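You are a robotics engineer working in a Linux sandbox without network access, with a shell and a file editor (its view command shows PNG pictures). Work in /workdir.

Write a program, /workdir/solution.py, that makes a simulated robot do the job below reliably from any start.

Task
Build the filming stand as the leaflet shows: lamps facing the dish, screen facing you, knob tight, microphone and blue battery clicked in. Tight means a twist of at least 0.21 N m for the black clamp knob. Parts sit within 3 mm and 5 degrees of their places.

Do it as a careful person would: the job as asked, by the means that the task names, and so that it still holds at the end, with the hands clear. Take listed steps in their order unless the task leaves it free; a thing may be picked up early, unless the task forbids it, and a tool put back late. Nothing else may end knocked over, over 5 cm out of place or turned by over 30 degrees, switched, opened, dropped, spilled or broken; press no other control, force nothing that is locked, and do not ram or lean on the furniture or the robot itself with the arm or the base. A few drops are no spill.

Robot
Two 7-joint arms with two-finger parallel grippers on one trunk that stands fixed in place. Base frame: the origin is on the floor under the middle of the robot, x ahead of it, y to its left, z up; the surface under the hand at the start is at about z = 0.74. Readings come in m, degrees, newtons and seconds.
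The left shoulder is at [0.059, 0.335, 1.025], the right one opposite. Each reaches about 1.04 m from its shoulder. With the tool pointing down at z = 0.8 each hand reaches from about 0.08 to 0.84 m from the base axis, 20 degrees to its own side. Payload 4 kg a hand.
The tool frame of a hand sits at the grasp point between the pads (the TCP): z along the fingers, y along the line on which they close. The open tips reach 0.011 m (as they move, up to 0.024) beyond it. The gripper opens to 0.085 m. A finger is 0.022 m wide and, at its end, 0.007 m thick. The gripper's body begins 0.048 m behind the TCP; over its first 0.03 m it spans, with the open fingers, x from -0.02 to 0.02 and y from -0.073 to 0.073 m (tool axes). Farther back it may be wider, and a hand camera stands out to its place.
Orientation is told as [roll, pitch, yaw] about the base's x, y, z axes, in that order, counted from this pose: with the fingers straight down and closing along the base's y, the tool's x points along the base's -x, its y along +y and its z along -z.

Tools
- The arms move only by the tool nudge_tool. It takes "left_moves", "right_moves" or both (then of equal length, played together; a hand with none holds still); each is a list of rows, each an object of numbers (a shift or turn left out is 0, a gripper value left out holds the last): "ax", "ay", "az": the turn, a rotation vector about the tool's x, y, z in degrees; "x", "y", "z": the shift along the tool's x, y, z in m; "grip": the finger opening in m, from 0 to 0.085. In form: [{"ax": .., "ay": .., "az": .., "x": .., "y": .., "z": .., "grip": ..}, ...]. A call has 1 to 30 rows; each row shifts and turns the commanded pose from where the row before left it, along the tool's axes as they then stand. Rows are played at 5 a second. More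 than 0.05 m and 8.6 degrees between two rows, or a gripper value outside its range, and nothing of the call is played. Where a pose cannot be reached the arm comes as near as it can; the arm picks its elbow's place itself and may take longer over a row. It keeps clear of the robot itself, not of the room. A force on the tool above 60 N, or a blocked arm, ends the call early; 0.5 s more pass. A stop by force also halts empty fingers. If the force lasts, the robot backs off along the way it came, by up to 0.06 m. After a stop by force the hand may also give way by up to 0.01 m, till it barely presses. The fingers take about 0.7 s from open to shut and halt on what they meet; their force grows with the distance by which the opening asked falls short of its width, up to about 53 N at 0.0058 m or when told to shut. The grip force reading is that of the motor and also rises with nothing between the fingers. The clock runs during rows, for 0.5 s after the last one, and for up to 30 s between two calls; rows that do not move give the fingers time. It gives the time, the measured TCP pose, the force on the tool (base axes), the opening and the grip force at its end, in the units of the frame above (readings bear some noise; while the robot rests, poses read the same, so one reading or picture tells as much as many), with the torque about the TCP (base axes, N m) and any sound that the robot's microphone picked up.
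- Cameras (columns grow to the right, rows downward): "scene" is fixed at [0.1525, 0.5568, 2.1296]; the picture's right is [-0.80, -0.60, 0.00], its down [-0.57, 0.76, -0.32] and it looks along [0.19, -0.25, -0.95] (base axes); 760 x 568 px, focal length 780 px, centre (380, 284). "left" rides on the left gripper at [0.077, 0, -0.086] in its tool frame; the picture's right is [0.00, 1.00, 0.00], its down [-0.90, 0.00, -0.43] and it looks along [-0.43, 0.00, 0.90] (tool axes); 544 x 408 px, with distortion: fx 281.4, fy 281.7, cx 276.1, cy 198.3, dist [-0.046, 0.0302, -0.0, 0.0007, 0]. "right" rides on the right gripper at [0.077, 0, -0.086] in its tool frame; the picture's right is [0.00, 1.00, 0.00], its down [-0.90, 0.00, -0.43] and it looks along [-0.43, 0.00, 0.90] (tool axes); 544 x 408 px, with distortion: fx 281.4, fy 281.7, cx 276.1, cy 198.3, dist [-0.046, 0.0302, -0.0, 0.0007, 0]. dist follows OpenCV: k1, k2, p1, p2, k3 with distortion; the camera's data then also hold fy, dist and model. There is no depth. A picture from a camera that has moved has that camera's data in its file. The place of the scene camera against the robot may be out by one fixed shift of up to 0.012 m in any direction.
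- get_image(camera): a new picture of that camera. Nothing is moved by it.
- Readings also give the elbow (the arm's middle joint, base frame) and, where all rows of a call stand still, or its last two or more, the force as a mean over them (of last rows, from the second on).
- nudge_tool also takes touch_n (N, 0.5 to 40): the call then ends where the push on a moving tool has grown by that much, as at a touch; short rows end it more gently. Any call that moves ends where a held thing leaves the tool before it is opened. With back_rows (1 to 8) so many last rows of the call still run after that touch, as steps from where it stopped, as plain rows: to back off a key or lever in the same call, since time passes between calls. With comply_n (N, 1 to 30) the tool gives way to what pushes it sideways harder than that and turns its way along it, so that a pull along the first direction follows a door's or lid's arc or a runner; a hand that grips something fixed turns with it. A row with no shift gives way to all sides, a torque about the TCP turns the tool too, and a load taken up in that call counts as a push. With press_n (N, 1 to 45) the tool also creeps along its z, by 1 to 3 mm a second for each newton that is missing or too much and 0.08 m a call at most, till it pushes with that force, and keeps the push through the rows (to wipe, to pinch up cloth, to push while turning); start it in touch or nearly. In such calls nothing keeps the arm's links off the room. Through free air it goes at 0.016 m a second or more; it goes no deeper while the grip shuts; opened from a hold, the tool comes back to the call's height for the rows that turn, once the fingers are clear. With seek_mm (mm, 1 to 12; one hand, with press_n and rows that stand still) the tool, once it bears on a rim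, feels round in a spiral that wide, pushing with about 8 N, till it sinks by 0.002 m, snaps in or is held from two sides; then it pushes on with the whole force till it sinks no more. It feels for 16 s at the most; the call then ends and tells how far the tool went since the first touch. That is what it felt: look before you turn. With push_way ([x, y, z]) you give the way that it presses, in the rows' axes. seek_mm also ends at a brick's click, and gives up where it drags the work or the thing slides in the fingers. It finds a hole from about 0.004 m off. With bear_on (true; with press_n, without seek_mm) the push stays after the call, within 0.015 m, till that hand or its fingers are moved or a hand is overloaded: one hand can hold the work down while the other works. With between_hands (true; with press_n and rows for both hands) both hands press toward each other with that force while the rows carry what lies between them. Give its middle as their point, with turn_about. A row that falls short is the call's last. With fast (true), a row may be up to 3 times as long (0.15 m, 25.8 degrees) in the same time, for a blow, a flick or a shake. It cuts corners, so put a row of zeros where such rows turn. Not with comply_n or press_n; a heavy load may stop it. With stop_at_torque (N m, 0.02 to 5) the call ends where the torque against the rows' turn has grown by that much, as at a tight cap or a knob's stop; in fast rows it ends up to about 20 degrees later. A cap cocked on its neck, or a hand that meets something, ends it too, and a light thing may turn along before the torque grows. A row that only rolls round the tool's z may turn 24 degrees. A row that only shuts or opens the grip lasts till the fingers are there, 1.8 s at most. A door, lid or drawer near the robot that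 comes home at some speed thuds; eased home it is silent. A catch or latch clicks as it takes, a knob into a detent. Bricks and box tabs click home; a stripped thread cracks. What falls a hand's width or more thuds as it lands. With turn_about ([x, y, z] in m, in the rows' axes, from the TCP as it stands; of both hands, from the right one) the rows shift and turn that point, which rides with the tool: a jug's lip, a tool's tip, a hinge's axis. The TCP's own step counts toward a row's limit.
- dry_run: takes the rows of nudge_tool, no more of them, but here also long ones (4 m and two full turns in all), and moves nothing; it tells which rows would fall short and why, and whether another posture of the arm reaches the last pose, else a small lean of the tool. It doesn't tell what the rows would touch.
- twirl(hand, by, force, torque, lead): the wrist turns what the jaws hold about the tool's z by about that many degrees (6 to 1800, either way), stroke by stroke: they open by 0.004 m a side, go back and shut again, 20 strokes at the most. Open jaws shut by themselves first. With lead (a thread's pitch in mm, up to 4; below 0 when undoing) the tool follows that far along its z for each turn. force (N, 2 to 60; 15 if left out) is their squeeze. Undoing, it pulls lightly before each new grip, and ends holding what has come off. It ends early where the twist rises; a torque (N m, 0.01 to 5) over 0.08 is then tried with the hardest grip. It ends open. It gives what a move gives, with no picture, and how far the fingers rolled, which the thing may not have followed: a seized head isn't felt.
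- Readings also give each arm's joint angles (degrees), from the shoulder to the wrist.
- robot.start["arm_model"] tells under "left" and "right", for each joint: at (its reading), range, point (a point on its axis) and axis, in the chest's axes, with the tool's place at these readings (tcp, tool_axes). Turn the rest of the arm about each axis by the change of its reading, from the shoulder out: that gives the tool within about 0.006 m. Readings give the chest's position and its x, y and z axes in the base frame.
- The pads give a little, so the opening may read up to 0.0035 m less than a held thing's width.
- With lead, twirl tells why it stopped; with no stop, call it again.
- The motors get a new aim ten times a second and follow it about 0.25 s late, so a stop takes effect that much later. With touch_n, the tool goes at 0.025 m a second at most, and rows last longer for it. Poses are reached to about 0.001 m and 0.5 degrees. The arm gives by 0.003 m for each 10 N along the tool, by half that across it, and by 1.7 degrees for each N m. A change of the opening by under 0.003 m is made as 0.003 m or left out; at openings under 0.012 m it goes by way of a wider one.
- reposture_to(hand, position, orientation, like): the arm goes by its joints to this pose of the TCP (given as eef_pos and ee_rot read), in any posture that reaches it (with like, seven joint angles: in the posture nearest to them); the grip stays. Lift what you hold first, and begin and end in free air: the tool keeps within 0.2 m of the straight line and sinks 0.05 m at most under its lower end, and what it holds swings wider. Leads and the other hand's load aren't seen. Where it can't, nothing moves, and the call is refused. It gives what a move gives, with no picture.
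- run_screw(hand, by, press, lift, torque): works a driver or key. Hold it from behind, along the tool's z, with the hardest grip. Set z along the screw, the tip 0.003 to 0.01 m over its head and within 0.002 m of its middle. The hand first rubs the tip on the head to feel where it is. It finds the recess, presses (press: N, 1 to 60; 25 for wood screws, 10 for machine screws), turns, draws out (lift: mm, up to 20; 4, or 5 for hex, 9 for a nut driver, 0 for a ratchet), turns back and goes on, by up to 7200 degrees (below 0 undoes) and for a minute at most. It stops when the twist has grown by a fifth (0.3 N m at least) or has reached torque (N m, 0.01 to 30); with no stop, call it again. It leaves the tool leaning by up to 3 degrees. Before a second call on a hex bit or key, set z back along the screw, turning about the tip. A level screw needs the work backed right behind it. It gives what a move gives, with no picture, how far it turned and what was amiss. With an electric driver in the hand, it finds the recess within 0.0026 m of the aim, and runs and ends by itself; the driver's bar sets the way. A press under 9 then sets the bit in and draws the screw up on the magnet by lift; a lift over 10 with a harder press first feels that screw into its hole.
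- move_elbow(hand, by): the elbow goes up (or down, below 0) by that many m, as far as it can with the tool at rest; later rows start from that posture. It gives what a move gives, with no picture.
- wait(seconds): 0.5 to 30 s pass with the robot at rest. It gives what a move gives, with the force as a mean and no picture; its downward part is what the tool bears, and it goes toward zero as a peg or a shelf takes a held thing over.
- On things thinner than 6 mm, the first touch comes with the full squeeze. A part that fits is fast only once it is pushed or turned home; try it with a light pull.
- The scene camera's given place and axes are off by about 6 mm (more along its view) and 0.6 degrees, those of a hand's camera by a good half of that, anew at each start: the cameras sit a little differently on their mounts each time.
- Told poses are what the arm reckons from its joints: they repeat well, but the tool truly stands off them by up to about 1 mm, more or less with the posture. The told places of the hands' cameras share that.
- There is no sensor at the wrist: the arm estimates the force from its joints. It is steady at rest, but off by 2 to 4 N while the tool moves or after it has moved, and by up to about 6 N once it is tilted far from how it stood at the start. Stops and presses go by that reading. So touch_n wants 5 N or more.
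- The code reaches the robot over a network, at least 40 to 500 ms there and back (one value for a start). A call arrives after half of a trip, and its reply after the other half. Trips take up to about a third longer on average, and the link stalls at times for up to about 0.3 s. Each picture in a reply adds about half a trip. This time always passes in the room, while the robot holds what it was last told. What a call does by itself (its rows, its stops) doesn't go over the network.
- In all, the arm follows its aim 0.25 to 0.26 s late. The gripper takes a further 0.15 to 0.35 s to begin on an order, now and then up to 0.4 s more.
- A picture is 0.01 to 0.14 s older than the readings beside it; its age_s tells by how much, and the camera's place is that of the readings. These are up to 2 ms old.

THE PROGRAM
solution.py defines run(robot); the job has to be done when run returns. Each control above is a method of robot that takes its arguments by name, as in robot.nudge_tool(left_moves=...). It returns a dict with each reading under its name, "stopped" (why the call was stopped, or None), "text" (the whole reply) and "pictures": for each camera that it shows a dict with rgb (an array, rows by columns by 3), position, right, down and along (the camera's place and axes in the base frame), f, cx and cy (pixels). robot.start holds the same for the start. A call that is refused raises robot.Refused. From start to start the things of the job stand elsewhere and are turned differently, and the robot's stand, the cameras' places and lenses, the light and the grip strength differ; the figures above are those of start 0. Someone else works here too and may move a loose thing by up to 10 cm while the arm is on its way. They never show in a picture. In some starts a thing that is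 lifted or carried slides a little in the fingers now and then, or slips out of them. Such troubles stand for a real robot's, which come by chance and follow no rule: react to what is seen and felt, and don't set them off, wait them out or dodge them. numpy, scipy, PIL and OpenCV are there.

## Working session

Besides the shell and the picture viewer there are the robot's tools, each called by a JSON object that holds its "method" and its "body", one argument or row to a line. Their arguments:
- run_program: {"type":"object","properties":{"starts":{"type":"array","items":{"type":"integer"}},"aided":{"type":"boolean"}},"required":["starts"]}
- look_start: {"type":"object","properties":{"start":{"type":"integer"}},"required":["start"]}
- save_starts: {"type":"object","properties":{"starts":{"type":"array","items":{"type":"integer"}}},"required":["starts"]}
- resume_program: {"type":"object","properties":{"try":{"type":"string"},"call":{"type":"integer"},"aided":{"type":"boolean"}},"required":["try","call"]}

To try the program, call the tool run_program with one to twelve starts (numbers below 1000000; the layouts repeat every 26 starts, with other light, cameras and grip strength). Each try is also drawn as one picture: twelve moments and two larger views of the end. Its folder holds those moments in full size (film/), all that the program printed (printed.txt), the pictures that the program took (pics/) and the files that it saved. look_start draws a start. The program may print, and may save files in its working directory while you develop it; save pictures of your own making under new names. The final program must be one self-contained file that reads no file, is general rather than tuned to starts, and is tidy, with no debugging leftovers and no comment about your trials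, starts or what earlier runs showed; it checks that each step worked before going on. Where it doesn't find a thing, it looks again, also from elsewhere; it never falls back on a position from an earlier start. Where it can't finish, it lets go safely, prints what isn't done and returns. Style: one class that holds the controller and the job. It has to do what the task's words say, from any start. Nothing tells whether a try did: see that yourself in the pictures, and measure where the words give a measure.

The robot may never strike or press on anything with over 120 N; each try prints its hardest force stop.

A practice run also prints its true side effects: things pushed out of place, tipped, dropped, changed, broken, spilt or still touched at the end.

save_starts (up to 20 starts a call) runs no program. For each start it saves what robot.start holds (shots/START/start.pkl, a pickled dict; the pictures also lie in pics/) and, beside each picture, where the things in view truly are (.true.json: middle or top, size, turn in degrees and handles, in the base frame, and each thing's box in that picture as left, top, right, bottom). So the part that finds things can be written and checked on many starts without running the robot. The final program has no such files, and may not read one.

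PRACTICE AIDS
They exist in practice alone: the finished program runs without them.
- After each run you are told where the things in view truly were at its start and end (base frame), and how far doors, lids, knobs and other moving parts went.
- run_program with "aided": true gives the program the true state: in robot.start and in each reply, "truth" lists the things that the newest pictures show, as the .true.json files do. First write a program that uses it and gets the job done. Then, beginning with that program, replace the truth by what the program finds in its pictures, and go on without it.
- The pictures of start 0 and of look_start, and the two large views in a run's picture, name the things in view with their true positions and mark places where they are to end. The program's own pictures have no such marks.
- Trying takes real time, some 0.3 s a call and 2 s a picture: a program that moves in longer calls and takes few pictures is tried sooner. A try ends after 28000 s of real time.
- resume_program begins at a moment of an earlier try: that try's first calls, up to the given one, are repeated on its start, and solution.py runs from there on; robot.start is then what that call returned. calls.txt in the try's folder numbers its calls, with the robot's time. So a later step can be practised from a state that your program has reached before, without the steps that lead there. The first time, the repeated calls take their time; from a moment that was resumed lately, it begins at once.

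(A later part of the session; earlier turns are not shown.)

```bash
cd /workdir && sed -n 1715,2010p solution.py
```

```text
# ---------------------------------------------------------------------------------------------
# The job.
# ---------------------------------------------------------------------------------------------

def leaflet_step(name, kind, host, seat, depth, clicks=False, press=(0, 0)):
    """A part's seat in its host, how deep it goes in and where on its top it is pushed home (millimetres)."""
    top = SHAPES[kind].corners[:, 2].max()
    return Record(name=name, kind=kind, host=host, seat=seat, depth=depth * MM, clicks=clicks,
                  press=np.array([press[0] * MM, press[1] * MM, top]))


STEPS = [
    leaflet_step('reflector card', 'card', 'base', at(0, 26, 15), 14),
    leaflet_step('dish', 'dish', 'base', at(0, -30, 15), 4),
    leaflet_step('monitor', 'monitor', 'base', at(-78, 72, 15), 20),
    leaflet_step('power bank', 'power bank', 'base', at(78, 72, 15), 20),
    leaflet_step('left stalk', 'stalk', 'base', at(-100, -30, 15), 25),
    leaflet_step('right stalk', 'stalk', 'base', at(100, -30, 15), 25),
    leaflet_step('left lamp', 'head', 'left stalk', at(3, 0, 70, 90), 20),
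    leaflet_step('right lamp', 'head', 'right stalk', at(-3, 0, 70, -90), 20),
    leaflet_step('left diffuser', 'diffuser', 'left lamp', at(0, -12.65, 4.5), 45.5),
    leaflet_step('right diffuser', 'diffuser', 'right lamp', at(0, -12.65, 4.5), 45.5),
    leaflet_step('left lamp battery', 'yellow battery', 'left lamp', at(0, 5, 28), 22),
    leaflet_step('right lamp battery', 'yellow battery', 'right lamp', at(0, 5, 28), 22),
    leaflet_step('column', 'column', 'base', at(0, 70, 15), 50),
    leaflet_step('boom', 'boom', 'column', at(0, -32.5, 146), 24, press=(0, 50)),
    leaflet_step('knob', 'knob', 'boom', at(0, 32.5, 32), 8),
    leaflet_step('microphone', 'microphone', 'boom', at(0, 80.3, 18), 14, clicks=True),
    leaflet_step('camera', 'camera', 'boom', at(0, -67.5, 4), 15),
    leaflet_step('windshield', 'windshield', 'microphone', at(0, 0, 35), 25),
    leaflet_step('blue battery', 'blue battery', 'camera', at(0, 0, 28), 19, clicks=True),
]
TRAYS = ('grey tray', 'beige tray')
HOLDERS = [('card', 'grey tray', at(-75, 35, 10)), ('monitor', 'grey tray', at(80, 35, 10)),
           ('column', 'grey tray', at(-105, 115, 10)), ('stalk', 'grey tray', at(-20, 115, 10)),
           ('stalk', 'grey tray', at(40, 115, 10)), ('diffuser', 'beige tray', at(-100, 110, 10)),
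           ('diffuser', 'beige tray', at(-10, 110, 10))]
SEARCH_ORDER = ['boom', 'dish', 'windshield', 'yellow battery', 'blue battery', 'monitor', 'head', 'camera',
                'microphone', 'knob', 'card', 'power bank', 'diffuser', 'column', 'stalk']
DARK_KINDS = ('head', 'camera', 'microphone', 'knob')  # these may be taken for one another
KNOB_PITCH, KNOB_TWIST = 1.25, 0.36
FACING_YAW = -90
BASE_LIFT = 0.02
HEAVIEST = 7  # newtons: a part's weight with the error of the force reading
FIRMEST = 48  # newtons: a little more than the stiffest catch takes
GIVE = 0.3 * MM  # of the arm along the tool, for each newton

HANDS = ('left', 'right')
OTHER = {'left': 'right', 'right': 'left'}
SIDE = {'left': 1, 'right': -1}
EASY_POSTURES = {'left': [-38, 15, 0, 81, 0, 84, 126], 'right': [-22, 9, 0, 88, 0, 83, 118]}
ROOM = box_set([as_box(block(1100, 2400, 0, TABLE / MM, 750)),  # the table, the trunk, and the mast with a wide berth
                as_box(block(500, 1100, 0, 880, -80)), as_box(block(220, 220, 0, 2000, -110))])
WALL = box_set([as_box(block(2000, 200, 0, 2000, 500, -900))])  # counted from the middle of the work
IN_HOLDER = spreads(0.02, 3, 2, 0.02)

# How surely a pose is known, and along which axes it is searched anew.
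FLAT = spreads(0.05, 4, 4, 0.2), ON_TABLE
LEANING = spreads(1, 4, 4, 0.6), np.diag([0.2, 0.2, 1, 1, 1, 0])
SEATED = spreads(0.8, 1.5, 1.5, 0.3), np.diag([0.2, 0.2, 0.3, 1, 1, 0])
HEAVY = spreads(0.02, 1, 2, 0.02), ON_TABLE


class StandBuilder:
    """Drives the robot, keeps track of where everything is, and works through the leaflet."""

    def __init__(self, robot):
        self.robot, self.readings = robot, dict(robot.start)
        chest = pose(np.transpose(robot.start['chest axes']), robot.start['chest position'])
        self.arms = {hand: make_arm(robot.start['arm_model'][hand], chest) for hand in HANDS}
        self.tools = {hand: self.read_tool(hand) for hand in HANDS}
        self.told_mounts = {hand: [] for hand in HANDS}
        self.corrections = {hand: np.eye(4) for hand in HANDS}
        self.tried = {hand: [] for hand in HANDS}
        self.furniture, self.parts, self.built, self.held = {}, [], {}, {}
        self.unseen = box_set([as_box(block(900, 2000, 0, 975, 700))])
        self.edge, self.middle, self.clicked = None, 0.1, False

    # ----- The robot's state ------------------------------------------------------------------

    def read_tool(self, hand):
        roll, pitch, yaw = self.readings[f'{hand}_ee_rot']
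        return pose(tool_rotation(yaw, pitch, roll), self.readings[f'{hand}_eef_pos'])

    def set_tool(self, hand, tool):
        self.tools[hand] = tool
        if hand in self.held:
            self.held[hand].pose = tool @ inverse(self.held[hand].grasp.pose)

    def joints(self, hand):
        return np.array(self.readings[f'{hand}_joint angles'], float)

    def opening(self, hand):
        return float(np.clip(self.readings[f'{hand}_width'], 0, OPEN))

    def call(self, control, **arguments):
        try:
            reply = getattr(self.robot, control)(**arguments)
        except self.robot.Refused as refusal:
            raise RuntimeError(f'{control} was refused: {refusal}') from refusal
        self.readings.update(reply)
        self.clicked |= any(sound in str(reply.get('heard')) for sound in ('click', 'snap'))
        for hand in HANDS:
            self.set_tool(hand, self.read_tool(hand))
        return reply

    def spans(self, hand, grasp):
        """Whether the fingers squeeze and stand as they do in this grasp."""
        least = 0 if grasp.shut else max(0.3 * grasp.width, grasp.width - 0.007)
        return self.opening(hand) > least and self.readings[f'{hand}_grasp_force'] > 1.5

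    def check_hold(self, hand):
        """Raises if the hand should hold a part and its fingers have shut further than that allows."""
        part = self.held.get(hand)
        if part and not self.spans(hand, part.grasp):
            part.doubtful, part.grasp.width = True, max(self.opening(hand), 0.005)
            if self.spans(hand, part.grasp):
                raise RuntimeError(f'the {part.kind} has turned in the {hand} hand')
            del self.held[hand]
            raise RuntimeError(f'the {part.kind} slipped out of the {hand} hand')

    # ----- What stands where --------------------------------------------------------------------

    def things(self, *without):
        everything = [*self.furniture.values(), *self.parts]
        return [thing for thing in everything
                if thing.pose is not None and not any(thing is other for other in without)]

    def known(self, *without):
        return [(thing.shape, thing.pose) for thing in self.things(*without)]

    def scenery(self, *without):
        """The boxes of the ground (table and plates) and of everything that stands on it."""
        ground, others = [ROOM], [self.unseen, placed(WALL, pose(position=self.middle * EY))]
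        for thing in self.things(*without):
            boxes = placed(thing.shape.hull, thing.pose)
            plates = int(thing.shape.floor > 0)
            ground.append(some(boxes, slice(plates)))
            others.append(some(boxes, slice(plates, None)))
        return joined(ground), joined(others)

    def arm_boxes(self, hand):
        return arm_boxes(self.arms[hand], self.joints(hand), self.tools[hand], self.opening(hand))

    def obstacles(self, hand):
        return joined([*self.scenery(self.held.get(hand)), self.arm_boxes(OTHER[hand])])

    def body(self, hand):
        """The boxes of the hand and of what it holds, in the tool frame."""
        part = self.held.get(hand)
        return loaded_hand(part.shape, part.grasp) if part else hand_boxes(self.opening(hand))

    def add_part(self, kind, t):
        self.parts.append(Record(kind=kind, shape=SHAPES[kind], pose=t, doubtful=t is None,
                                 grasp=None, jammed=False, keyed=False))
        return self.parts[-1]

    def is_loose(self, part):
        return not any(part is other for other in [*self.built.values(), *self.held.values()])

    def move_stand(self, name, t):
        """Notes a new pose for a built part; whatever is built on it goes along."""
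        change = t @ inverse(self.built[name].pose)
        for step in STEPS:
            if step.host == name and step.name in self.built:
                self.move_stand(step.name, change @ self.built[step.name].pose)
        self.built[name].pose = t

    # ----- Moving -----------------------------------------------------------------------------

    def play_together(self, rows, **options):
        """Plays equally many rows for each of some hands and tells why they were stopped, if they were."""
        stopped = None
        for first in range(0, max(map(len, rows.values()), default=0), 30):
            if not stopped:
                moves = {f'{hand}_moves': rows[hand][first:first + 30] for hand in rows}
                stopped = self.call('nudge_tool', **moves, **options)['stopped']
        return stopped

    def play(self, hand, rows, **options):
        stopped = self.play_together({hand: rows}, **options)
        self.check_hold(hand)
        return stopped

    def shift_to(self, hand, goal, step=0.02, opening=None):
        """A short straight move through free air; a hand that starts from a push may need a second go."""
        rows = [] if opening is None else [{'grip': opening}]
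        for _ in range(2):
            way = straight_way(self.tools[hand], goal, step, 6)
            stopped = self.play(hand, rows + rows_along(self.tools[hand], way) + [{}])
            short = np.linalg.norm(goal[:3, 3] - self.tools[hand][:3, 3])
            if stopped or short < 0.004:
                break
        if stopped or short > 0.008:
            raise RuntimeError(f'the {hand} hand did not arrive: {stopped or "it fell short"}')

    def feel_to(self, hand, goal, force=8):
        """A slow straight move that ends at a touch; tells by how much it fell short."""
        self.play(hand, rows_along(self.tools[hand], straight_way(self.tools[hand], goal, 0.004, 1.5)), touch_n=force)
        return np.linalg.norm(goal[:3, 3] - self.tools[hand][:3, 3])

    def grip(self, hand, opening):
        self.call('nudge_tool', **{f'{hand}_moves': [{'grip': opening}, {}]})

    def let_go(self, hand):
        part = self.held.pop(hand)
        self.grip(hand, best_opening(part.grasp.width, self.tools[hand], *self.scenery(part)))

    def rise(self, hand, least=0.03):
        """Goes straight up until the hand and its load are clear of everything."""
        goal = cleared(self.body(hand), self.tools[hand], joined(self.scenery(self.held.get(hand))), least)
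        self.shift_to(hand, goal, 0.012 if hand in self.held else 0.025)

    def route(self, hand, goals, margins=(0.02,)):
        """A route to the first of the goals that has one, with the widest of the margins that allows one; or None."""
        task = self.body(hand), self.obstacles(hand)
        routes = (plan_route(self.arms[hand], self.joints(hand), self.tools[hand], goal, *task, margin)
                  for margin in margins for goal in goals)
        return next(filter(None, routes), None)

    def way_out(self, hand):
        """A route to the resting pose, or else to some pose high at the arm's own side; or None."""
        rest, now = self.rest_pose(hand), self.tools[hand][:3, :3]
        goals = [pose(r, rest[:3, 3] + shift) for shift in (0, (0.1, -0.2 * SIDE[hand], 0.03))
                 for r in (rest[:3, :3], swing(now[:, 2], -EZ) @ now, now)]
        return self.route(hand, goals, (0.02, 0.012, 0.007))

    def rest_joints(self, hand):
        arm, easy = self.arms[hand], np.array(EASY_POSTURES[hand], float)
        return followed(arm, easy, straight_way(forward(arm, easy[None])[0][0], self.rest_pose(hand)))[-1]

    def resting_boxes(self, hand):
        return arm_boxes(self.arms[hand], self.rest_joints(hand), self.rest_pose(hand), OPEN)

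    def route_from_rest(self, hand, goal, body, obstacles, margin=0.02):
        """The route that the arm would take from its resting posture, or None."""
        return plan_route(self.arms[hand], self.rest_joints(hand), self.rest_pose(hand), goal, body, obstacles, margin)

    def follow(self, hand, route):
        loaded = hand in self.held
        pace, rows = (0.04, 8.2) if loaded else (0.07, 17), []
        for start, end, long_way in route.legs:
            if np.abs(start - end).max() > 1e-6:
                rows += rows_along(start, straight_way(start, end, *pace, long_way)) + [{}]
        stopped = self.play(hand, rows + [{}], fast=not loaded)
        miss = inverse(route.legs[-1][1]) @ self.tools[hand]
        if stopped or np.linalg.norm(miss[:3, 3]) > 0.012 or angle_of(miss) > 6:
            raise RuntimeError(f'the {hand} hand did not arrive: {stopped or "it fell short"}')

    def raise_elbow(self, hand):
        if elbow_swivel(self.arms[hand], self.joints(hand)) > 28:
            self.call('move_elbow', hand=hand, by=0.3)

    def travel(self, hand, goal):
        """Takes the hand to a pose clear of things, by way of its resting posture if need be."""
        route = self.route(hand, [goal], (0.02, 0.015))
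        if route is None:
            self.unwind(hand)
            route = self.route(hand, [goal], (0.02, 0.015, 0.012))
        if route is None:
            raise RuntimeError(f'there is no way for the {hand} hand')
        self.follow(hand, route)
        self.raise_elbow(hand)

    def unwind(self, hand):
        """Brings the arm back to an easy posture at its side."""
        route, arm = self.way_out(hand), self.arms[hand]
        if route:
            self.follow(hand, route)
        else:
            self.shift_to(hand, shifted(self.tools[hand], max(1.1 - self.tools[hand][2, 3], 0) * EZ), 0.03)
        way = joint_way(arm, self.joints(hand), self.rest_joints(hand), self.body(hand), self.obstacles(hand))
        if way is None:
            raise RuntimeError(f'the {hand} arm has no room to unwind')
        for joints, tool in zip(way, forward(arm, way)[0]):
            angles = Rotation.from_matrix(tool[:3, :3] @ DOWN).as_euler('xyz', degrees=True)
            self.call('reposture_to', hand=hand, position=tool[:3, 3].tolist(), orientation=angles.tolist(),
                      like=joints.tolist())
            self.check_hold(hand)

    def rest_pose(self, hand):
        return pose(tool_rotation(90 * SIDE[hand]), (0.41, self.middle + 0.53 * SIDE[hand], 1.07))

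    def rest(self, hand):
        if np.linalg.norm(self.tools[hand][:3, 3] - self.rest_pose(hand)[:3, 3]) > 0.03:
            self.travel(hand, self.rest_pose(hand))
        if np.abs(self.joints(hand) - self.rest_joints(hand)).max() > 70:
            self.unwind(hand)

    def freest_first(self):
        """The hands in the order in which they can leave: an empty one first, and one that the other doesn't hem in."""
        return sorted(HANDS, key=lambda hand: (self.way_out(hand) is None, hand in self.held))

    # ----- Looking ----------------------------------------------------------------------------

    def view_of(self, hand, picture):
```

```bash
cd /workdir && sed -n 2145,2512p solution.py
```

```text
        part.pose, part.doubtful = found and found.pose, not found
        return found

    def look_closer(self, part):
        """Makes sure of a part's pose from near by."""
        middle = apply(part.pose, part.shape.middle)
        views = self.sifted(self.look_round(middle, 0.17 + part.shape.radius, slant=33), part)
        if len(views) > 1:
            others = self.known(part)
            found = fit_at(part.shape, middle, views, others)
            again = judged(part.shape, fitted(part.shape, part.pose, views, others), views, others)
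            found = max((found, laid_flat(part.shape, again, views, others)), key=lambda result: result.evidence)
            good = is_plausible(found) and found.edges > 0.42 and not is_buried(part.shape, found.pose, others)
            part.pose, part.doubtful = found.pose if good else None, not good

    def find_again(self, part):
        """Looks for a part that may not be where it was: first there and near there, then on the whole table."""
        if part.pose is not None:
            middle, part.doubtful = apply(part.pose, part.shape.middle), True
            views = self.look_round((middle + (*middle[:2], TABLE)) / 2, 0.3, 4, 24)
            self.see_trays(views)
            was, others = part.pose, self.known(part)
            there = fitted(part.shape, was, views, others, spreads(2, 3, 3, 2), 3)
            still = judged(part.shape, there, self.sifted(views, part), others)
            found = self.find_in(part, views, np.maximum(middle[:2] - 0.2, self.work_area()[0]), middle[:2] + 0.2)
            elsewhere = found is None or pose_distances(part.shape, found.pose[None], was)[0] > 2 * part.shape.radius
            if is_plausible(still) and still.edges > 0.45 and (elsewhere or still.evidence > found.evidence):
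                part.pose, part.doubtful = laid_flat(part.shape, still, views, others).pose, False
            elif found and not is_settled(found):
                self.look_closer(part)
        alike = [other for other in self.parts if other.kind in DARK_KINDS and self.is_loose(other)]
        for offset, parts in ((25, [part]), (50, alike if part.kind in DARK_KINDS else [part])):
            if part.doubtful:
                self.find_parts(parts, self.survey(offset))
        if part.doubtful:
            raise RuntimeError(f'the {part.kind} is nowhere to be seen')

    def see_held(self, hand, views):
        """Measures how the held part sits between the pads, and tells whether that is about as it was thought.

        One view can only confirm and refine the pose; it takes two to follow a part that has slid.
        """
        part, tool, alone = self.held[hand], self.tools[hand], len(views) == 1
        axes, pads, middle = tool[:3, :3], apply(tool, 0.01 * EZ), apply(part.pose, part.shape.middle)
        freedom = np.diag([0.0, 1, 0, 1, 0, 1]) @ np.kron(np.eye(2), axes.T) @ across_sight(views, middle)
        belief = spreads(2 if part.kind == 'dish' else 0.5, 2, 0.9 * len(views), 0.4, axes[:, [2, 0, 1]])
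        sizes = [0.007] if alone else [0.003, 0.007, 0.014]
        found = refitted(part.shape, part.pose, views, self.known(part), belief, sizes, freedom, pads)
        unlike = found.due > 60 and found.edges < (0.15 if part.kind == FOAM else 0.3)
        if alone and (unlike or found.moved > 0.004):
            return False
        if unlike:
            raise RuntimeError(f'the {part.kind} does not sit in the hand as it should')
        if found.edges > 0.25:
            part.pose, part.grasp.pose = found.pose, inverse(found.pose) @ tool
        return found.moved < 0.007

    def see_built(self, name, view, belief, size, freedom):
        """A built part's pose as a view shows it, or None if the view can't tell; raises if it is plainly gone."""
        thing = self.built[name]
        found = refitted(thing.shape, thing.pose, [view], self.known(thing), belief, [size], freedom)
        if found.edges < 0.2 and found.due > 500:
            self.built['base'].doubtful = True
            raise RuntimeError(f'the {name} is not where it was')
        return found if is_borne_out(found) else None

    def see_stand(self, view, host):
        """Measures the base, and the built part that is to take the next one."""
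        for name in dict.fromkeys(('base', host)):
            belief, freedom = HEAVY if name == 'base' else SEATED
            found = self.see_built(name, view, belief, 0.003, freedom)
            if found and found.due > 100:
                self.move_stand(name, found.pose)

    def see_trays(self, views):
        """Notes it if a tray has been shifted; the loose parts on it have gone along."""
        for tray in (self.furniture[name] for name in TRAYS):
            others, plate = self.known(tray), placed(tray.shape.hull, tray.pose)
            found = refitted(tray.shape, tray.pose, views, others, STANDING, [0.008, 0.03], ON_TABLE)
            before = judged(tray.shape, tray.pose, views, others)
            if found.due > 800 and found.moved > 0.002 and found.edges > before.edges + 0.2:
                for part in self.things(*self.furniture.values()):
                    foot = [*apply(part.pose, part.shape.middle)[:2], TABLE + MM]
                    if self.is_loose(part) and boxes_hold(plate, [foot])[0]:
                        part.pose = found.pose @ inverse(tray.pose) @ part.pose
                tray.pose = found.pose

    def find_base_again(self):
        """Looks for the base where it was and round there; it may lie askew on something."""
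        base = self.built['base']
        views = self.look_round(base.pose[:3, 3], 0.36, 3, 22)
        others = [(thing.shape, thing.pose) for thing in self.things() if self.is_loose(thing)]
        was, results = base.pose, []
        guesses = scattered(base.shape, on_table(was)[None], 3000, 0.05, np.diag([0, 0, 0.6, 1, 1, 0]))
        nearby = best_of(base.shape, fits_from(base.shape, guesses, views, others, 0.015, ON_TABLE, STANDING))
        for t in (on_table(was), nearby.pose):
            self.move_stand('base', t)
            flat = refitted(base.shape, t, views, self.known(base), STANDING, [0.003], ON_TABLE)
            tipping = np.diag([1, 1, 0.2, 0.3, 0.3, 0.7])
            askew = refitted(base.shape, flat.pose, views, self.known(base), FREE, [0.006], tipping)
            results.append(askew if lean_of(base.shape, askew.pose) > 1 and askew.edges > flat.edges + 0.1 else flat)
        found = max(results, key=lambda result: result.edges)
        base.doubtful = found.edges < 0.25
        self.move_stand('base', was if base.doubtful else found.pose)
        self.see_trays(views)
        if base.doubtful:
            raise RuntimeError('the base was not found again')

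    # ----- Planning how to take a part ------------------------------------------------------------

    def joints_after(self, hand, joints, part, grasp, tools, obstacles, loaded=False):
        """An arm's joints after coming down on each tool pose in turn, with the part from the first on; or None."""
        arm, carrying = self.arms[hand], loaded_hand(part.shape, grasp)
        now, aside = forward(arm, joints[None])[0][0], self.resting_boxes(OTHER[hand])
        for tool in tools:
            about = obstacles if loaded else joined([obstacles, placed(part.shape.hull, tool @ inverse(grasp.pose))])
            body = carrying if loaded else hand_boxes(OPEN)
            above, after = cleared(body, tool, about), cleared(carrying, tool, obstacles)
            down = straight_way(above, tool, 0.01)
            if box_gaps(hand_boxes(min(grasp.width + PLAY, OPEN)), down, obstacles).min() < 0.5 * MM:
                return None
            route = plan_route(arm, joints, now, above, body, joined([about, aside]))
            track = route and followed(arm, route.joints, np.concatenate([down[::3], straight_way(tool, after, 0.03)]))
            if track is None:
                return None
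            joints, now, loaded = track[-1], after, True
        return joints

    def can_go(self, hand, *task):
        """Whether an arm can do that from where it is, or else from its resting posture."""
        return any(self.joints_after(hand, joints, *task) is not None
                   for joints in (self.joints(hand), self.rest_joints(hand)))

    def can_pass(self, giver, part, first, second, poses, obstacles):
        """Whether the giver can take a part from the first pose to the second, and the other hand on to the third."""
        start, meeting, goal = poses
        taker, arm, giving, taking = OTHER[giver], self.arms[giver], meeting @ first.pose, meeting @ second.pose
        joints = self.joints_after(giver, self.rest_joints(giver), part, first, [start @ first.pose, giving], obstacles)
        track = None if joints is None else followed(arm, joints, giving[None])
        if track is None:
            return False
        about = joined([obstacles, arm_boxes(arm, track[0], giving, first.width), placed(part.shape.hull, meeting)])
        route = self.route_from_rest(taker, taking @ STEP_BACK, hand_boxes(OPEN), about, 0.023)
        track = route and followed(self.arms[taker], route.joints, taking[None])
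        if track is None:
            return False
        return self.joints_after(taker, track[0], part, second, [goal @ second.pose], obstacles, True) is not None

    def plan_transfer(self, part, goals, extra, usable=None, without=()):
        """How to get a part to one of the goal poses: with one hand, or by passing it to the other; or None."""
        grasps, (ground, others) = grasps_of(part.kind), self.scenery(part, *without)
        obstacles, starts = joined([ground, others]), part.pose[None]
        if part.shape.folds == ROUND:
            level = np.cross(EZ, part.pose[:3, 2]) + 1e-6 * EY
            axes = np.stack([np.cross(level, part.pose[:3, 2]), level, part.pose[:3, 2]], 1)
            starts = nearest_alike(part.shape, part.pose, pose(axes)) @ part.shape.symmetries
        picks = grasp_options(self.arms, part.shape, grasps, starts, ground, others, 70, 45)
        if not any(np.isfinite(costs).any() for costs in picks.costs.values()):
            return None
        places = grasp_options(self.arms, part.shape, grasps, goals, ground, others, 62, 28)
        for hand in HANDS:
            turns = angle_of(inverse(self.tools[hand]) @ picks.tools)
            picks.costs[hand] += grasps.cost[:, None] + 0.4 * (turns / 180) ** 2
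            picks.costs[hand] += sum(0.7 + 3 * are_alike(picks.tools, tool, 25) for tool in self.tried[hand])
            places.costs[hand] += extra + (0 if usable is None else np.where(usable, 0, np.inf)[:, None])
        passing = None
        for _ in range(40):
            totals = {hand: picks.costs[hand].min(1) + places.costs[hand].min(1) for hand in HANDS}
            hand = min(HANDS, key=lambda h: totals[h].min())
            g = np.argmin(totals[hand])
            if totals[hand][g] > 7 and passing is None:
                passing = self.plan_passing(part, grasps, starts, goals, picks, places, obstacles) or False
            if not np.isfinite(totals[hand][g]) or (passing and passing.cost < totals[hand][g]):
                break
            s, grasp = np.argmin(picks.costs[hand][g]), chosen(grasps, g)
            p = np.argmin(places.costs[hand][g] + 0.6 * (angle_of(inverse(starts[s]) @ goals) / 180) ** 2)
            if self.can_go(hand, part, grasp, [picks.tools[g, s], places.tools[g, p]], obstacles):
                return Record(cost=totals[hand][g], hand=hand, grasp=grasp, start=starts[s], goal=goals[p], second=None)
            failed, k = (places, p) if self.can_go(hand, part, grasp, [picks.tools[g, s]], obstacles) else (picks, s)
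            failed.costs[hand][are_alike(failed.tools, failed.tools[g, k])] = np.inf
        return passing or None

    def plan_passing(self, part, grasps, starts, goals, picks, places, obstacles):
        """A plan in which one hand lifts the part and the other takes it over in the air, or None."""
        pairs = []
        for giver in HANDS:
            costs = picks.costs[giver].min(1), places.costs[OTHER[giver]].min(1) + grasps.cost
            best = itertools.islice(grasp_pairs(grasps, *costs, opposed, 0.004), 10)
            pairs += [(cost, giver, a, b) for cost, a, b in best]
        for cost, giver, a, b in sorted(pairs)[:10]:
            taker, first, second = OTHER[giver], chosen(grasps, a), chosen(grasps, b)
            s, p = np.argmin(picks.costs[giver][a]), np.argmin(places.costs[taker][b])
            meetings = meeting_poses(self.arms, {giver: first, taker: second}, part.shape, obstacles, self.edge)
            for meeting in meetings[:4]:
                if self.can_pass(giver, part, first, second, (starts[s], meeting, goals[p]), obstacles):
                    return Record(cost=cost + 4, hand=giver, grasp=first, start=starts[s], goal=goals[p],
                                  second=second, meeting=meeting)
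        return None

    def spare_places(self, part, most=30):
        """Poses in which the part would lie flat on a free patch of a tray, and what each costs."""
        grid = grid_between((-0.12, -0.12, 0), (0.12, 0.12, 0), (0.03, 0.03, 1)).reshape(-1, 3)
        spots = np.vstack([apply(self.furniture[name].pose, grid + SHAPES[name].floor * EZ) for name in TRAYS])
        r = turn(EZ, np.arange(0, 360, 30)) @ levelled(part.shape, part.pose)
        lying = pose(r, -((part.shape.corners - part.shape.middle) @ r[0, 2]).min() * EZ - r @ part.shape.middle)
        goals = shifted(lying, spots[:, None]).reshape(-1, 4, 4)
        gaps = box_gaps(part.shape.hull, goals, self.scenery(part)[1], 0.05)
        middles = np.repeat(spots, len(r), 0)
        rim = np.tile(np.repeat(np.abs(grid).max(1), len(r)), 2) + 0.8 * part.shape.radius - 0.13
        costs = (((0.05 - gaps) / 0.02) ** 2 + (np.maximum(rim, 0) / 0.02) ** 2
                 + 3 * np.linalg.norm(middles - part.pose[:3, 3], axis=1)
                 + 8 * np.maximum(self.edge + EDGE_ROOM - middles[:, 0], 0)
                 + (np.maximum(0.24 - np.abs(middles[:, 1] - self.built['base'].pose[1, 3]), 0) / 0.03) ** 2)
        best = cheapest(np.where(gaps > 0.01, costs, np.inf), most)
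        return goals[best], costs[best]

    # ----- Taking, passing and putting down -------------------------------------------------------

    def shut_on(self, hand, kind, grasp):
        self.grip(hand, grasp.shut)
        if not self.spans(hand, grasp) or self.opening(hand) > grasp.width + 0.005:
            self.grip(hand, min(grasp.width + 0.016, OPEN))
            raise RuntimeError(f'the {hand} hand did not get hold of the {kind}')

    def close_on(self, hand, part, grasp):
        """Shuts the fingers on a part and notes how it is held."""
        self.shut_on(hand, part.kind, grasp)
        short = (inverse(part.pose @ grasp.pose) @ self.tools[hand])[:3, 3] * (1, 0, 1)
        part.grasp = Record(**{**vars(grasp), 'pose': grasp.pose @ pose(position=short)})
        part.doubtful, self.held[hand] = False, part

    def reach_round(self, hand, part, grasp):
        """Looks at a part from above and comes down round it."""
        if self.opening(hand) < OPEN - 0.005:
            self.grip(hand, OPEN)
        above = cleared(hand_boxes(OPEN), part.pose @ grasp.pose, joined(self.scenery()))
        self.travel(hand, above)
        view, part.doubtful = self.look(hand), True
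        belief, freedom = FLAT if lean_of(part.shape, part.pose) < 0.5 else LEANING
        found = refitted(part.shape, part.pose, [view], self.known(part), belief, [0.003], freedom)
        if found.edges < 0.33 or found.colours < 0.25 or found.moved > 0.008:
            raise RuntimeError(f'the {part.kind} is not as it was')
        part.pose = found.pose
        tool = part.pose @ grasp.pose
        opening = best_opening(grasp.width, tool, *self.scenery(part))
        self.shift_to(hand, shifted(tool, (above[2, 3] - tool[2, 3]) * EZ), opening=opening)
        if self.feel_to(hand, tool) > 0.004:
            raise RuntimeError(f'the {hand} hand met something on its way down to the {part.kind}')

    def fit_across(self, part, view):
        """A held part's pose as one view shows it, at about the distance at which it is thought to be."""
        freedom = np.diag([0.3, 0.3, 0.3, 1, 1, 1]) @ across_sight([view], apply(part.pose, part.shape.middle))
        return refitted(part.shape, part.pose, [view], self.known(part), spreads(1, 1, 0.8, 0.8), [0.002], freedom)

    def pass_over(self, giver, plan):
        """Holds the part out, and lets the other hand take it."""
        part, taker = self.held[giver], OTHER[giver]
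        self.travel(giver, plan.meeting @ part.grasp.pose)
        if self.opening(taker) < OPEN - 0.005:
            self.grip(taker, OPEN)
        self.travel(taker, part.pose @ plan.second.pose @ STEP_BACK)
        own, view = self.look(giver), self.look(taker)
        if not self.see_held(giver, [own]) or self.fit_across(part, view).edges < 0.45:
            self.see_held(giver, [own, view])
        found = self.fit_across(part, view)
        if found.edges > 0.3:
            part.grasp.pose = inverse(found.pose) @ self.tools[giver]
            part.pose = found.pose
        tool = part.pose @ plan.second.pose
        self.shift_to(taker, tool @ STEP_BACK, opening=min(plan.second.width + 0.014, OPEN))
        width = part.grasp.width
        try:
            if self.feel_to(taker, tool) > 0.004:
                raise RuntimeError(f'the {taker} hand could not reach round the {part.kind}')
            self.check_hold(giver)
            self.close_on(taker, part, plan.second)
        except RuntimeError:
            self.shift_to(taker, tool @ STEP_BACK, 0.012)
            raise
        del self.held[giver]
        self.grip(giver, min(width + 0.014, OPEN))
        self.shift_to(giver, self.tools[giver] @ STEP_BACK, 0.012)
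        self.check_hold(taker)
        self.rest(giver)

    def take(self, part, plan):
        """Grips a part as planned, and returns the hand."""
        part.pose = plan.start
        self.tried[plan.hand].append(plan.start @ plan.grasp.pose)
        self.rest(OTHER[plan.hand])
        self.reach_round(plan.hand, part, plan.grasp)
        self.close_on(plan.hand, part, plan.grasp)
        return plan.hand

    def lift(self, hand):
        """Lifts what the hand has gripped, unless a first pull shows it to be far heavier than any part."""
        part, start = self.held[hand], self.tools[hand]
        self.play(hand, rows_along(start, straight_way(start, shifted(start, 0.008 * EZ), 0.004)) + [{}])
        if self.readings[f'{hand}_wrist_force'][2] < -HEAVIEST:
            self.shift_to(hand, start, 0.004)
            self.let_go(hand)
            part.doubtful = True
            raise RuntimeError(f'the {part.kind} is held fast, or something else is in the {hand} hand')
        self.rise(hand, 0.022)

    def draw_in(self, hand):
        """Takes a held part away from the table's edge, so that it is not carried along there."""
        short = self.edge + EDGE_ROOM - apply(self.held[hand].pose, self.held[hand].shape.middle)[0]
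        if short > 0.03:
            goal = cleared(self.body(hand), shifted(self.tools[hand], short * EX), self.obstacles(hand), 0)
            route = self.route(hand, [goal], (0.014,))
            if route and strain(self.arms[hand], goal) < 3:
                self.follow(hand, route)

    def fetch(self, part, plan):
        """Carries out a plan as far as holding the part in the hand that is to place it, and returns that hand."""
        self.lift(self.take(part, plan))
        self.draw_in(plan.hand)
        if plan.second is None:
            return plan.hand
        self.pass_over(plan.hand, plan)
        return OTHER[plan.hand]

    def put_down(self, hand, goal):
        part = self.held[hand]
        self.travel(hand, cleared(self.body(hand), goal @ part.grasp.pose, joined(self.scenery(part)), 0.06))
        self.feel_to(hand, shifted(goal @ part.grasp.pose, -0.025 * EZ), 6)
        self.let_go(hand)
        part.doubtful = True
        self.rise(hand, 0.05)

    def set_aside(self, part, plan=None):
        """Takes a part that is in the way, or lies badly, to a free patch of a tray."""
        plan = plan or self.plan_transfer(part, *self.spare_places(part))
        if plan is None:
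            raise RuntimeError(f'the {part.kind} is in the way and cannot be moved')
        self.put_down(self.fetch(part, plan), plan.goal)
        self.find_again(part)
        part.pose = nearest_alike(part.shape, part.pose, plan.goal)

    def free_hand(self, hand):
        """After a trouble: puts down what the hand holds, or else opens it, and takes it clear."""
        part = self.held.get(hand)
        if part:
            self.rise(hand, 0.01)
            goals, extra = self.spare_places(part)
            grasp = Record(**{name: np.array([value]) for name, value in vars(part.grasp).items()})
            options = grasp_options({hand: self.arms[hand]}, part.shape, grasp, goals, *self.scenery(part), 85, 45)
            costs, obstacles = options.costs[hand][0] + extra, joined(self.scenery(part))
            for k in cheapest(costs, 12):
                if self.can_go(hand, part, part.grasp, [options.tools[0, k]], obstacles, True):
                    return self.put_down(hand, goals[k])
            shift = apply(goals[0], part.shape.middle) - apply(part.pose, part.shape.middle)
            return self.put_down(hand, shifted(part.pose, shift))
        if box_gaps(self.body(hand), self.tools[hand], joined(self.scenery()))[0] < 0.015:
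            self.rise(hand)

    def clear_hands(self):
        """Frees the hands and takes them to their sides, as far as each will."""
        for hand in self.freest_first():
            try:
                self.free_hand(hand)
                self.rest(hand)
            except RuntimeError as trouble:
                print(trouble)

    # ----- The leaflet's steps --------------------------------------------------------------------
```

```bash
cd /workdir && sed -n 2612,2982p solution.py
```

```text
            self.play_together({hand: rows_along(tool, shifted(tool, (starts[hand][2, 3] - tool[2, 3]) * shares * EZ))
                                for hand, tool in self.tools.items() if bears(hand)}, touch_n=20)

    def seat_of(self, step):
        return self.built[step.host].pose @ step.seat

    def height_over_seat(self, part, step):
        """How far the part stands above its seat; infinite if it isn't in line with it."""
        local = inverse(self.seat_of(step)) @ nearest_alike(part.shape, part.pose, self.seat_of(step))
        return local[2, 3] if np.linalg.norm(local[:2, 3]) < 0.005 and angle_of(local) < 9 else np.inf

    def parts_for(self, step):
        """The loose parts of the step's kind; only the one at the seat, if one has been left there."""
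        parts = [part for part in self.parts if part.kind == step.kind and self.is_loose(part)]
        shape, seat = SHAPES[step.kind], self.seat_of(step)
        there = [part for part in parts
                 if part.pose is not None and box_gaps(shape.hull, part.pose, placed(shape.hull, seat))[0] < 0.01]
        return there[:1] or parts

    def plan_step(self, step, detours=3):
        """The loose part that is the easiest to bring to the step's seat, and the plan; clears the way if need be."""
        parts, turns = self.parts_for(step), SHAPES[step.kind].symmetries
        goals = self.seat_of(step) @ (turns[turns[:, 2, 2] > 0] if parts[0].keyed else turns)
        extra, usable = np.zeros(len(goals)), None
        if step.kind == 'knob':
            poses = grasps_of('knob').pose
            usable = (poses[:, 2, 2] < -0.999) & (np.linalg.norm(poses[:, :2, 3], axis=1) < MM)
        elif step.depth > 0.012:
            goals = np.concatenate([goals, shifted(goals, (step.depth - 0.009) * EZ)])
            extra = np.r_[extra, extra + 1.5]
        planner = functools.partial(self.plan_transfer, goals=goals, extra=extra, usable=usable)
        seen = [part for part in parts if not part.doubtful]
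        plans = sorted(((planner(part), part) for part in seen), key=lambda item: item[0].cost if item[0] else np.inf)
        for plan, part in plans:
            if plan and (plan.cost < 12 or detours == 0):
                return part, plan
            relay = detours and self.plan_relay(part, planner, plan.cost - 5 if plan else np.inf)
            if relay:
                self.set_aside(part, relay)
                return self.plan_step(step, detours - 1)
            if plan:
                return part, plan
        for part in seen if detours else ():
            hull = placed(part.shape.hull, part.pose)
            near = sorted(filter(self.is_loose, self.things(part, *self.furniture.values())),
                          key=lambda other: box_gaps(other.shape.hull, other.pose, hull, 0.1)[0])
            for other in near[:3]:
                if (planner(part, without=[other])
                        or self.plan_transfer(part, *self.spare_places(part), without=[other])):
                    self.set_aside(other)
                    return self.plan_step(step, detours - 1)
        for part in parts:
            part.doubtful = True
        raise RuntimeError(f'there is no way to take a {step.kind} to its place')

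    def plan_relay(self, part, planner, most):
        """A plan that lays the part down where the planner then finds a cheaper way for it, or None."""
        goals, extra = self.spare_places(part, 600)
        was, best = part.pose, None
        for goal in best_distinct(part.shape, goals, -extra, 0.08, 12):
            first = self.plan_transfer(part, goal[None], 0)
            part.pose = goal
            then = first and planner(part)
            part.pose = was
            if then and first.cost + then.cost < most:
                best, most = first, first.cost + then.cost
            if most < 9:
                break
        return best

    def hover_pose(self, hand, step, goal):
        """A tool pose over the seat from which the camera sees the host past the held part."""
        part, host = self.held[hand], self.built[step.host]
        obstacles, body = joined(self.scenery(part)), self.body(hand)
        above = cleared(body, goal @ part.grasp.pose, obstacles, step.depth + 0.015)
        back = unit(-above[:3, 0] * (1, 1, 0))
        mouth = apply(host.pose, host.shape.points)
        mouth = mouth[np.argsort(np.linalg.norm(mouth - apply(self.seat_of(step), step.depth * EZ), axis=1))[:80]]
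        screens = joined([placed(part.shape.hull, inverse(part.grasp.pose)), finger_boxes(part.grasp.width)])
        best, least = above, np.inf
        for shift, lift in itertools.product((0, 0.015, 0.03, 0.045), (0, 0.02)):
            tool = shifted(above, shift * back + lift * EZ)
            cost = boxes_hide(placed(screens, tool), apply(tool, MOUNT[:3, 3]), mouth).mean() + 6 * (shift + lift)
            easy = strain(self.arms[hand], tool) < strain(self.arms[hand], above) + 1
            if cost < least and easy and box_gaps(body, tool, obstacles)[0] > 0.012:
                best, least = tool, cost
        return best

    def look_across(self, hand, step):
        """A list with the other hand's view of the held part, shifted to show the host where it is thought to be."""
        other, host = OTHER[hand], self.built[step.host]
        mouth = apply(step.seat, (step.depth + 0.004) * EZ)
        across = unit(self.tools[hand][:3, 1] * (1, 1, 0))
        views = self.look_at(other, apply(host.pose, mouth), 0.22, [side * across - 0.8 * EZ for side in (-1, 1)])
        self.rest(other)
        for view in views:
            found = self.see_built(step.host, view, spreads(0.05, 0.05, 1.5, 0.5), 0.002, SLIDING)
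            if found:
                view.camera = shifted(view.camera, apply(host.pose, mouth) - apply(found.pose, mouth))
        return views

    def aim(self, hand, step, both):
        """Looks at the host and the held part, with one camera or both; tells whether the part sits as thought."""
        view = self.look(hand)
        self.see_stand(view, step.host)
        return not both and self.see_held(hand, [view]) or self.see_held(hand, [view, *self.look_across(hand, step)])

    def over_seat(self, hand, step, goal, least):
        """Moves the held part sideways to over its seat, at least so high; returns the tool's pose with it seated."""
        part, up = self.held[hand], self.seat_of(step)[:3, 2]
        tool = nearest_alike(part.shape, self.seat_of(step), goal) @ part.grasp.pose
        self.shift_to(hand, shifted(tool, max((self.tools[hand][:3, 3] - tool[:3, 3]) @ up, step.depth + least) * up))
        return tool

    def line_up(self, hand, step, goal):
        """Brings the held part just over its seat, and starts anew if it turns out to have slid in the fingers."""
        for _ in range(4):
            self.travel(hand, self.hover_pose(hand, step, goal))
            if self.aim(hand, step, False):
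                tool, up = self.over_seat(hand, step, goal, 0.012), self.seat_of(step)[:3, 2]
                if self.feel_to(hand, shifted(tool, (step.depth + 0.006) * up)) > 0.003:
                    self.shift_to(hand, shifted(self.tools[hand], 0.005 * up))
                if self.aim(hand, step, True):
                    return self.over_seat(hand, step, goal, 0.003)
            self.rise(hand, 0.015)
        raise RuntimeError(f'the {step.kind} does not keep its place in the hand')

    def insert(self, hand, step, goal):
        """Lowers the held part into its seat, as deep as the fingers may go."""
        part = self.held[hand]
        for _ in range(3):
            tool, up = self.line_up(hand, step, goal), self.seat_of(step)[:3, 2]
            heights = np.arange(0, max(step.depth - 0.006, MM), MM)
            widths = np.full(len(heights), part.grasp.width)
            free = np.isfinite(crowding(widths, shifted(tool, heights[:, None] * up), *self.scenery(part)))
            if not free.any() and step.kind != 'knob':
                raise RuntimeError(f'the {part.kind} sits too badly in the hand')
            self.clicked = False
            if self.press_in(hand, step, tool, up, heights[np.argmax(free)]):
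                return
            self.rise(hand, 0.015)
        raise RuntimeError(f'the {part.kind} does not go into its seat')

    def press_in(self, hand, step, tool, up, lowest):
        """Goes down to the lowest height over `tool`, feeling for the hole if need be; tells whether it is in."""
        part = self.held[hand]

        def height():
            return (self.tools[hand][:3, 3] - tool[:3, 3]) @ up

        def lower(force):
            aside = apply(part.pose, part.shape.middle) - apply(tool @ inverse(part.grasp.pose), part.shape.middle)
            self.feel_to(hand, shifted(tool, aside + ((lowest or -0.002) - aside @ up) * up), force)

        lower(6)
        if step.depth < 0.01:
            return True
        if height() > max(step.depth - 0.007, lowest + 0.002):
            self.play(hand, [{}], press_n=10, seek_mm=3, push_way=(-up @ self.tools[hand][:3, :3]).tolist())
        if lowest + 0.002 < height() < step.depth - 0.001:
            lower(11)
        if height() > max(0.6 * step.depth, lowest + 0.002):
            return False
        if step.clicks and not lowest:
            self.press_to_click(hand, up)
        return True

    def bear_down(self, hand, up, force):
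        """Moves the hand's aim by as much as the arm gives, so that it comes to push with about this force."""
        tool = self.tools[hand]
        more = (force - up @ self.readings[f'{hand}_wrist_force']) * GIVE * (1 + (up @ tool[:3, 2]) ** 2) / 2
        self.play(hand, rows_along(tool, straight_way(tool, shifted(tool, -more * up), 0.002)) + [{}] * 3)

    def press_to_click(self, hand, up):
        """Pushes ever harder until a click is heard or the hand sinks too far, and eases off."""
        start = self.tools[hand][:3, 3]
        for _ in range(12):
            push = up @ self.readings[f'{hand}_wrist_force']
            if self.clicked or push > FIRMEST or (start - self.tools[hand][:3, 3]) @ up > 0.007:
                break
            self.bear_down(hand, up, min(push + 18, FIRMEST + 7))
        self.bear_down(hand, up, 3)

    def tighten(self, hand):
        """Screws the knob down until the twist has risen to what is asked."""
        knob = self.held.pop(hand)
        knob.doubtful, start = True, self.tools[hand][2, 3]
        for _ in range(6):
            reply = self.call('twirl', hand=hand, by=1800, force=20, torque=KNOB_TWIST, lead=KNOB_PITCH)
            if reply['stopped']:
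                break
        knob.pose = shifted(knob.pose, (self.tools[hand][2, 3] - start) * EZ)
        if 'torque asked' not in str(reply['stopped']):
            raise RuntimeError(f'the knob did not get tight: {reply["stopped"]}')

    def push_home(self, part, step):
        """Pushes on the part's top with shut fingertips; returns the hand and the height over the seat as felt."""
        seat, height = self.seat_of(step), self.height_over_seat(part, step)
        top = apply(nearest_alike(part.shape, part.pose, seat), step.press)
        yaws = heading(seat[:3, 1]) + np.arange(0, 360, 180 if step.kind in ('head', 'camera') else 30)
        yaw, pitch = np.array(list(itertools.product(yaws, (0, -12, 12, -24, 24)))).T
        r = tool_rotation(yaw, pitch)
        lower_edge = 0.011 * np.sign(-r[:, 2, :1] * (pitch != 0)[:, None]) * r[:, :, 0]
        tools = pose(r, top - r @ (tip_reach(0) * EZ) - lower_edge)
        deepest = shifted(tools, -(height + MM) * EZ)
        costs = (pitch / 12) ** 2 + crowding(np.zeros(len(tools)), deepest, *self.scenery(part))
        costs = np.array([costs + strain(self.arms[hand], shifted(tools, 0.02 * EZ))
                          + 3 * np.linalg.norm(self.tools[hand][:3, 3] - top)
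                          + (angle_of(inverse(self.tools[hand]) @ tools) / 150) ** 2 for hand in HANDS])
        for h, k in zip(*np.unravel_index(cheapest(costs.ravel(), 30), costs.shape)):
            hand, above = HANDS[h], shifted(tools[k], 0.025 * EZ)
            obstacles = joined([*self.scenery(), self.resting_boxes(OTHER[hand])])
            if self.route_from_rest(hand, above, hand_boxes(0), obstacles):
                break
        else:
            raise RuntimeError(f'there is no way to push on the {part.kind}')
        self.rest(OTHER[hand])
        if box_gaps(hand_boxes(0), self.tools[hand], self.obstacles(hand))[0] < 0.01:
            self.rise(hand)
        self.grip(hand, 0)
        self.travel(hand, above)
        self.shift_to(hand, shifted(tools[k], 0.01 * EZ))
        home = shifted(tools[k], -height * EZ)
        self.feel_to(hand, shifted(home, -0.006 * EZ), 10)
        if step.clicks:
            self.press_to_click(hand, EZ)
        elif self.tools[hand][2, 3] > home[2, 3] + 0.0015:
            self.bear_down(hand, EZ, 24)
        felt = self.tools[hand][2, 3] - home[2, 3]
        self.shift_to(hand, shifted(self.tools[hand], 0.045 * EZ), 0.012)
        return hand, felt

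    def seated_fit(self, part, step, views):
        """The best pose for a part that stands in its seat, upright or leaning in its play, home or not."""
        others = self.known(part)
        play = np.degrees(MM / step.depth) * (np.ptp(part.shape.corners, axis=0) < 0.025)
        leans = pose(np.array([turn(EX, a * play[1]) @ turn(EY, b * play[0]) for a in (0, -1, 1) for b in (0, -1, 1)]))
        pivot = pose(position=step.depth / 2 * EZ)
        heights = pose(position=np.arange(0, step.depth + 0.003, 0.003)[:, None, None] * EZ)
        poses = self.seat_of(step) @ pivot @ leans @ inverse(pivot) @ heights
        scores = overall_scores(part.shape, poses.reshape(-1, 4, 4), views, MM).reshape(poses.shape[:2])
        scores -= 0.01 * angle_of(leans)
        poses = [poses[k, np.argmax(scores[k])] for k in np.unique([0, np.argmax(scores.max(1))])]
        poses = [fitted(part.shape, t, views, others, spreads(1.5, 2, 0.7, 1), 3, about=t[:3, 3]) for t in poses]
        home, *raised = [judged(part.shape, t, views, others) for t in poses]
        return raised[0] if raised and raised[0].evidence > 1.15 * home.evidence + 5 else home

    def look_in_seat(self, part, step):
        """Looks from several sides whether a part that was let go of at its seat stands in it."""
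        middle = apply(self.seat_of(step), part.shape.middle)
        found = self.seated_fit(part, step, self.look_round(middle, 0.24, 3, 35))
        if found.edges > 0.3 and found.colours > 0.3:
            part.pose, part.doubtful = found.pose, False

    def see_seated(self, hand, part, step):
        """Looks at a part that has just been let go of, and returns how far above its seat it stands."""
        part.doubtful = True
        room = box_gaps(hand_boxes(OPEN), self.tools[hand], self.obstacles(hand))[0]
        if self.opening(hand) < OPEN - 0.005 and room > 0.008:
            self.grip(hand, OPEN)
        view = self.look(hand)
        self.see_stand(view, step.host)
        found = self.seated_fit(part, step, [view])
        if found.edges > 0.4 and found.colours > 0.4:
            part.pose, part.doubtful = found.pose, False
        else:
            self.look_in_seat(part, step)
        if part.doubtful:
            raise RuntimeError(f'the {part.kind} does not show in its seat')
        return self.height_over_seat(part, step)

    def fit_part(self, step):
        """One step of the leaflet: fetches the part, puts it in, drives it home and checks it."""
        part = self.parts_for(step)[0]
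        height = np.inf if part.doubtful else self.height_over_seat(part, step)
        if step.kind == 'knob' or part.jammed or height > step.depth - 0.004:
            part, plan = self.plan_step(step)
            on_thread = step.kind == 'knob' and height < step.depth - 0.0015
            hand = self.take(part, plan) if on_thread else self.fetch(part, plan)
            if not on_thread:
                self.insert(hand, step, plan.goal)
            if step.kind == 'knob':
                self.tighten(hand)
            else:
                self.let_go(hand)
            part.doubtful, part.jammed = True, False
            self.rise(hand, 0.04)
            height = self.see_seated(hand, part, step)
        self.finish_part(part, step, height)

    def finish_part(self, part, step, height):
        """Pushes a part home if it stands proud of its seat or hasn't clicked, and notes it as built."""
        unfinished = height > 0.002 or step.clicks and not self.clicked
        if unfinished and np.isfinite(height) and step.kind not in ('dish', 'knob'):
            hand, felt = self.push_home(part, step)
            height = self.see_seated(hand, part, step)
            if abs(felt) < 0.002 and np.isfinite(height):
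                part.pose, height = shifted(part.pose, -height * EZ), 0
        if height > (0.005 if step.kind == 'dish' else 0.003):
            part.jammed = not step.clicks  # a part that is half in its catch would pull its host out with it
            raise RuntimeError(f'the {part.kind} is not home')
        if step.clicks and not self.clicked:
            if part.shape.reversible:  # then its catch is at the other end
                part.pose, part.keyed, part.jammed = part.pose @ pose(turn(EX, 180), 2 * part.shape.middle), True, True
            raise RuntimeError(f'the {part.kind} did not click')
        part.pose = shifted(part.pose, -height * EZ)
        self.built[step.name] = part

    def settle_doubts(self, step):
        """Looks again for the loose parts that may have moved, and for those that the step needs and were not found."""
        for part in self.parts:
            wanted = step is not None and part.kind == step.kind
            if part.doubtful and self.is_loose(part) and (wanted or part.pose is not None):
                if wanted and part.pose is not None and np.isfinite(self.height_over_seat(part, step)):
                    self.look_in_seat(part, step)
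                if part.doubtful:
                    self.find_again(part)

    def persist(self, name, action, step=None):
        """Tries an action a few times, looking again after each trouble; tells whether it got done."""
        self.tried = {hand: [] for hand in HANDS}
        for attempt in range(9):
            try:
                if not self.held:
                    if self.built['base'].doubtful or attempt in (2, 5):
                        self.find_base_again()
                        if step and len(self.built) == 1:  # as long as it is bare, it can be put right again
                            self.place_base()
                    self.settle_doubts(step)
                    action()
                    return True
            except RuntimeError as trouble:
                print(f'{name}: {trouble}')
            self.clear_hands()
        return False

    def check_stand(self):
        """Looks round the stand and tells whether all holds; what clearly has left its seat counts as loose again."""
        views = self.look_round(self.built['base'].pose[:3, 3] + 0.1 * EZ, 0.32, 6, 40)
        steps = [step for step in STEPS if step.name in self.built]
        results = [self.seated_fit(self.built[step.name], step, views) for step in steps]
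        for step, found in zip(steps, results):
            if step.host not in self.built or found.due > 200 and found.edges < 0.15 and found.colours < 0.25:
                self.built.pop(step.name).doubtful = True
        return all(step.name in self.built for step in steps)

    def build(self):
        self.find_everything()
        self.persist('base', self.place_base)
        for _ in range(3):
            for step in [step for step in STEPS if step.name not in self.built]:
                if not self.persist(step.name, functools.partial(self.fit_part, step), step):
                    break
            if self.held or self.check_stand():
                break

    def run(self):
        try:
            self.build()
        except RuntimeError as trouble:
            print(trouble)
        for _ in range(3):
            self.clear_hands()
        undone = [step.name for step in STEPS if step.name not in self.built]
        if 'base' in self.built and abs(self.base_amiss()) > 20:
            undone.append('turning the screen to the front')
        print('Not done: ' + ', '.join(undone) if undone else 'The filming stand is built.')


def run(robot):
    StandBuilder(robot).run()
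```

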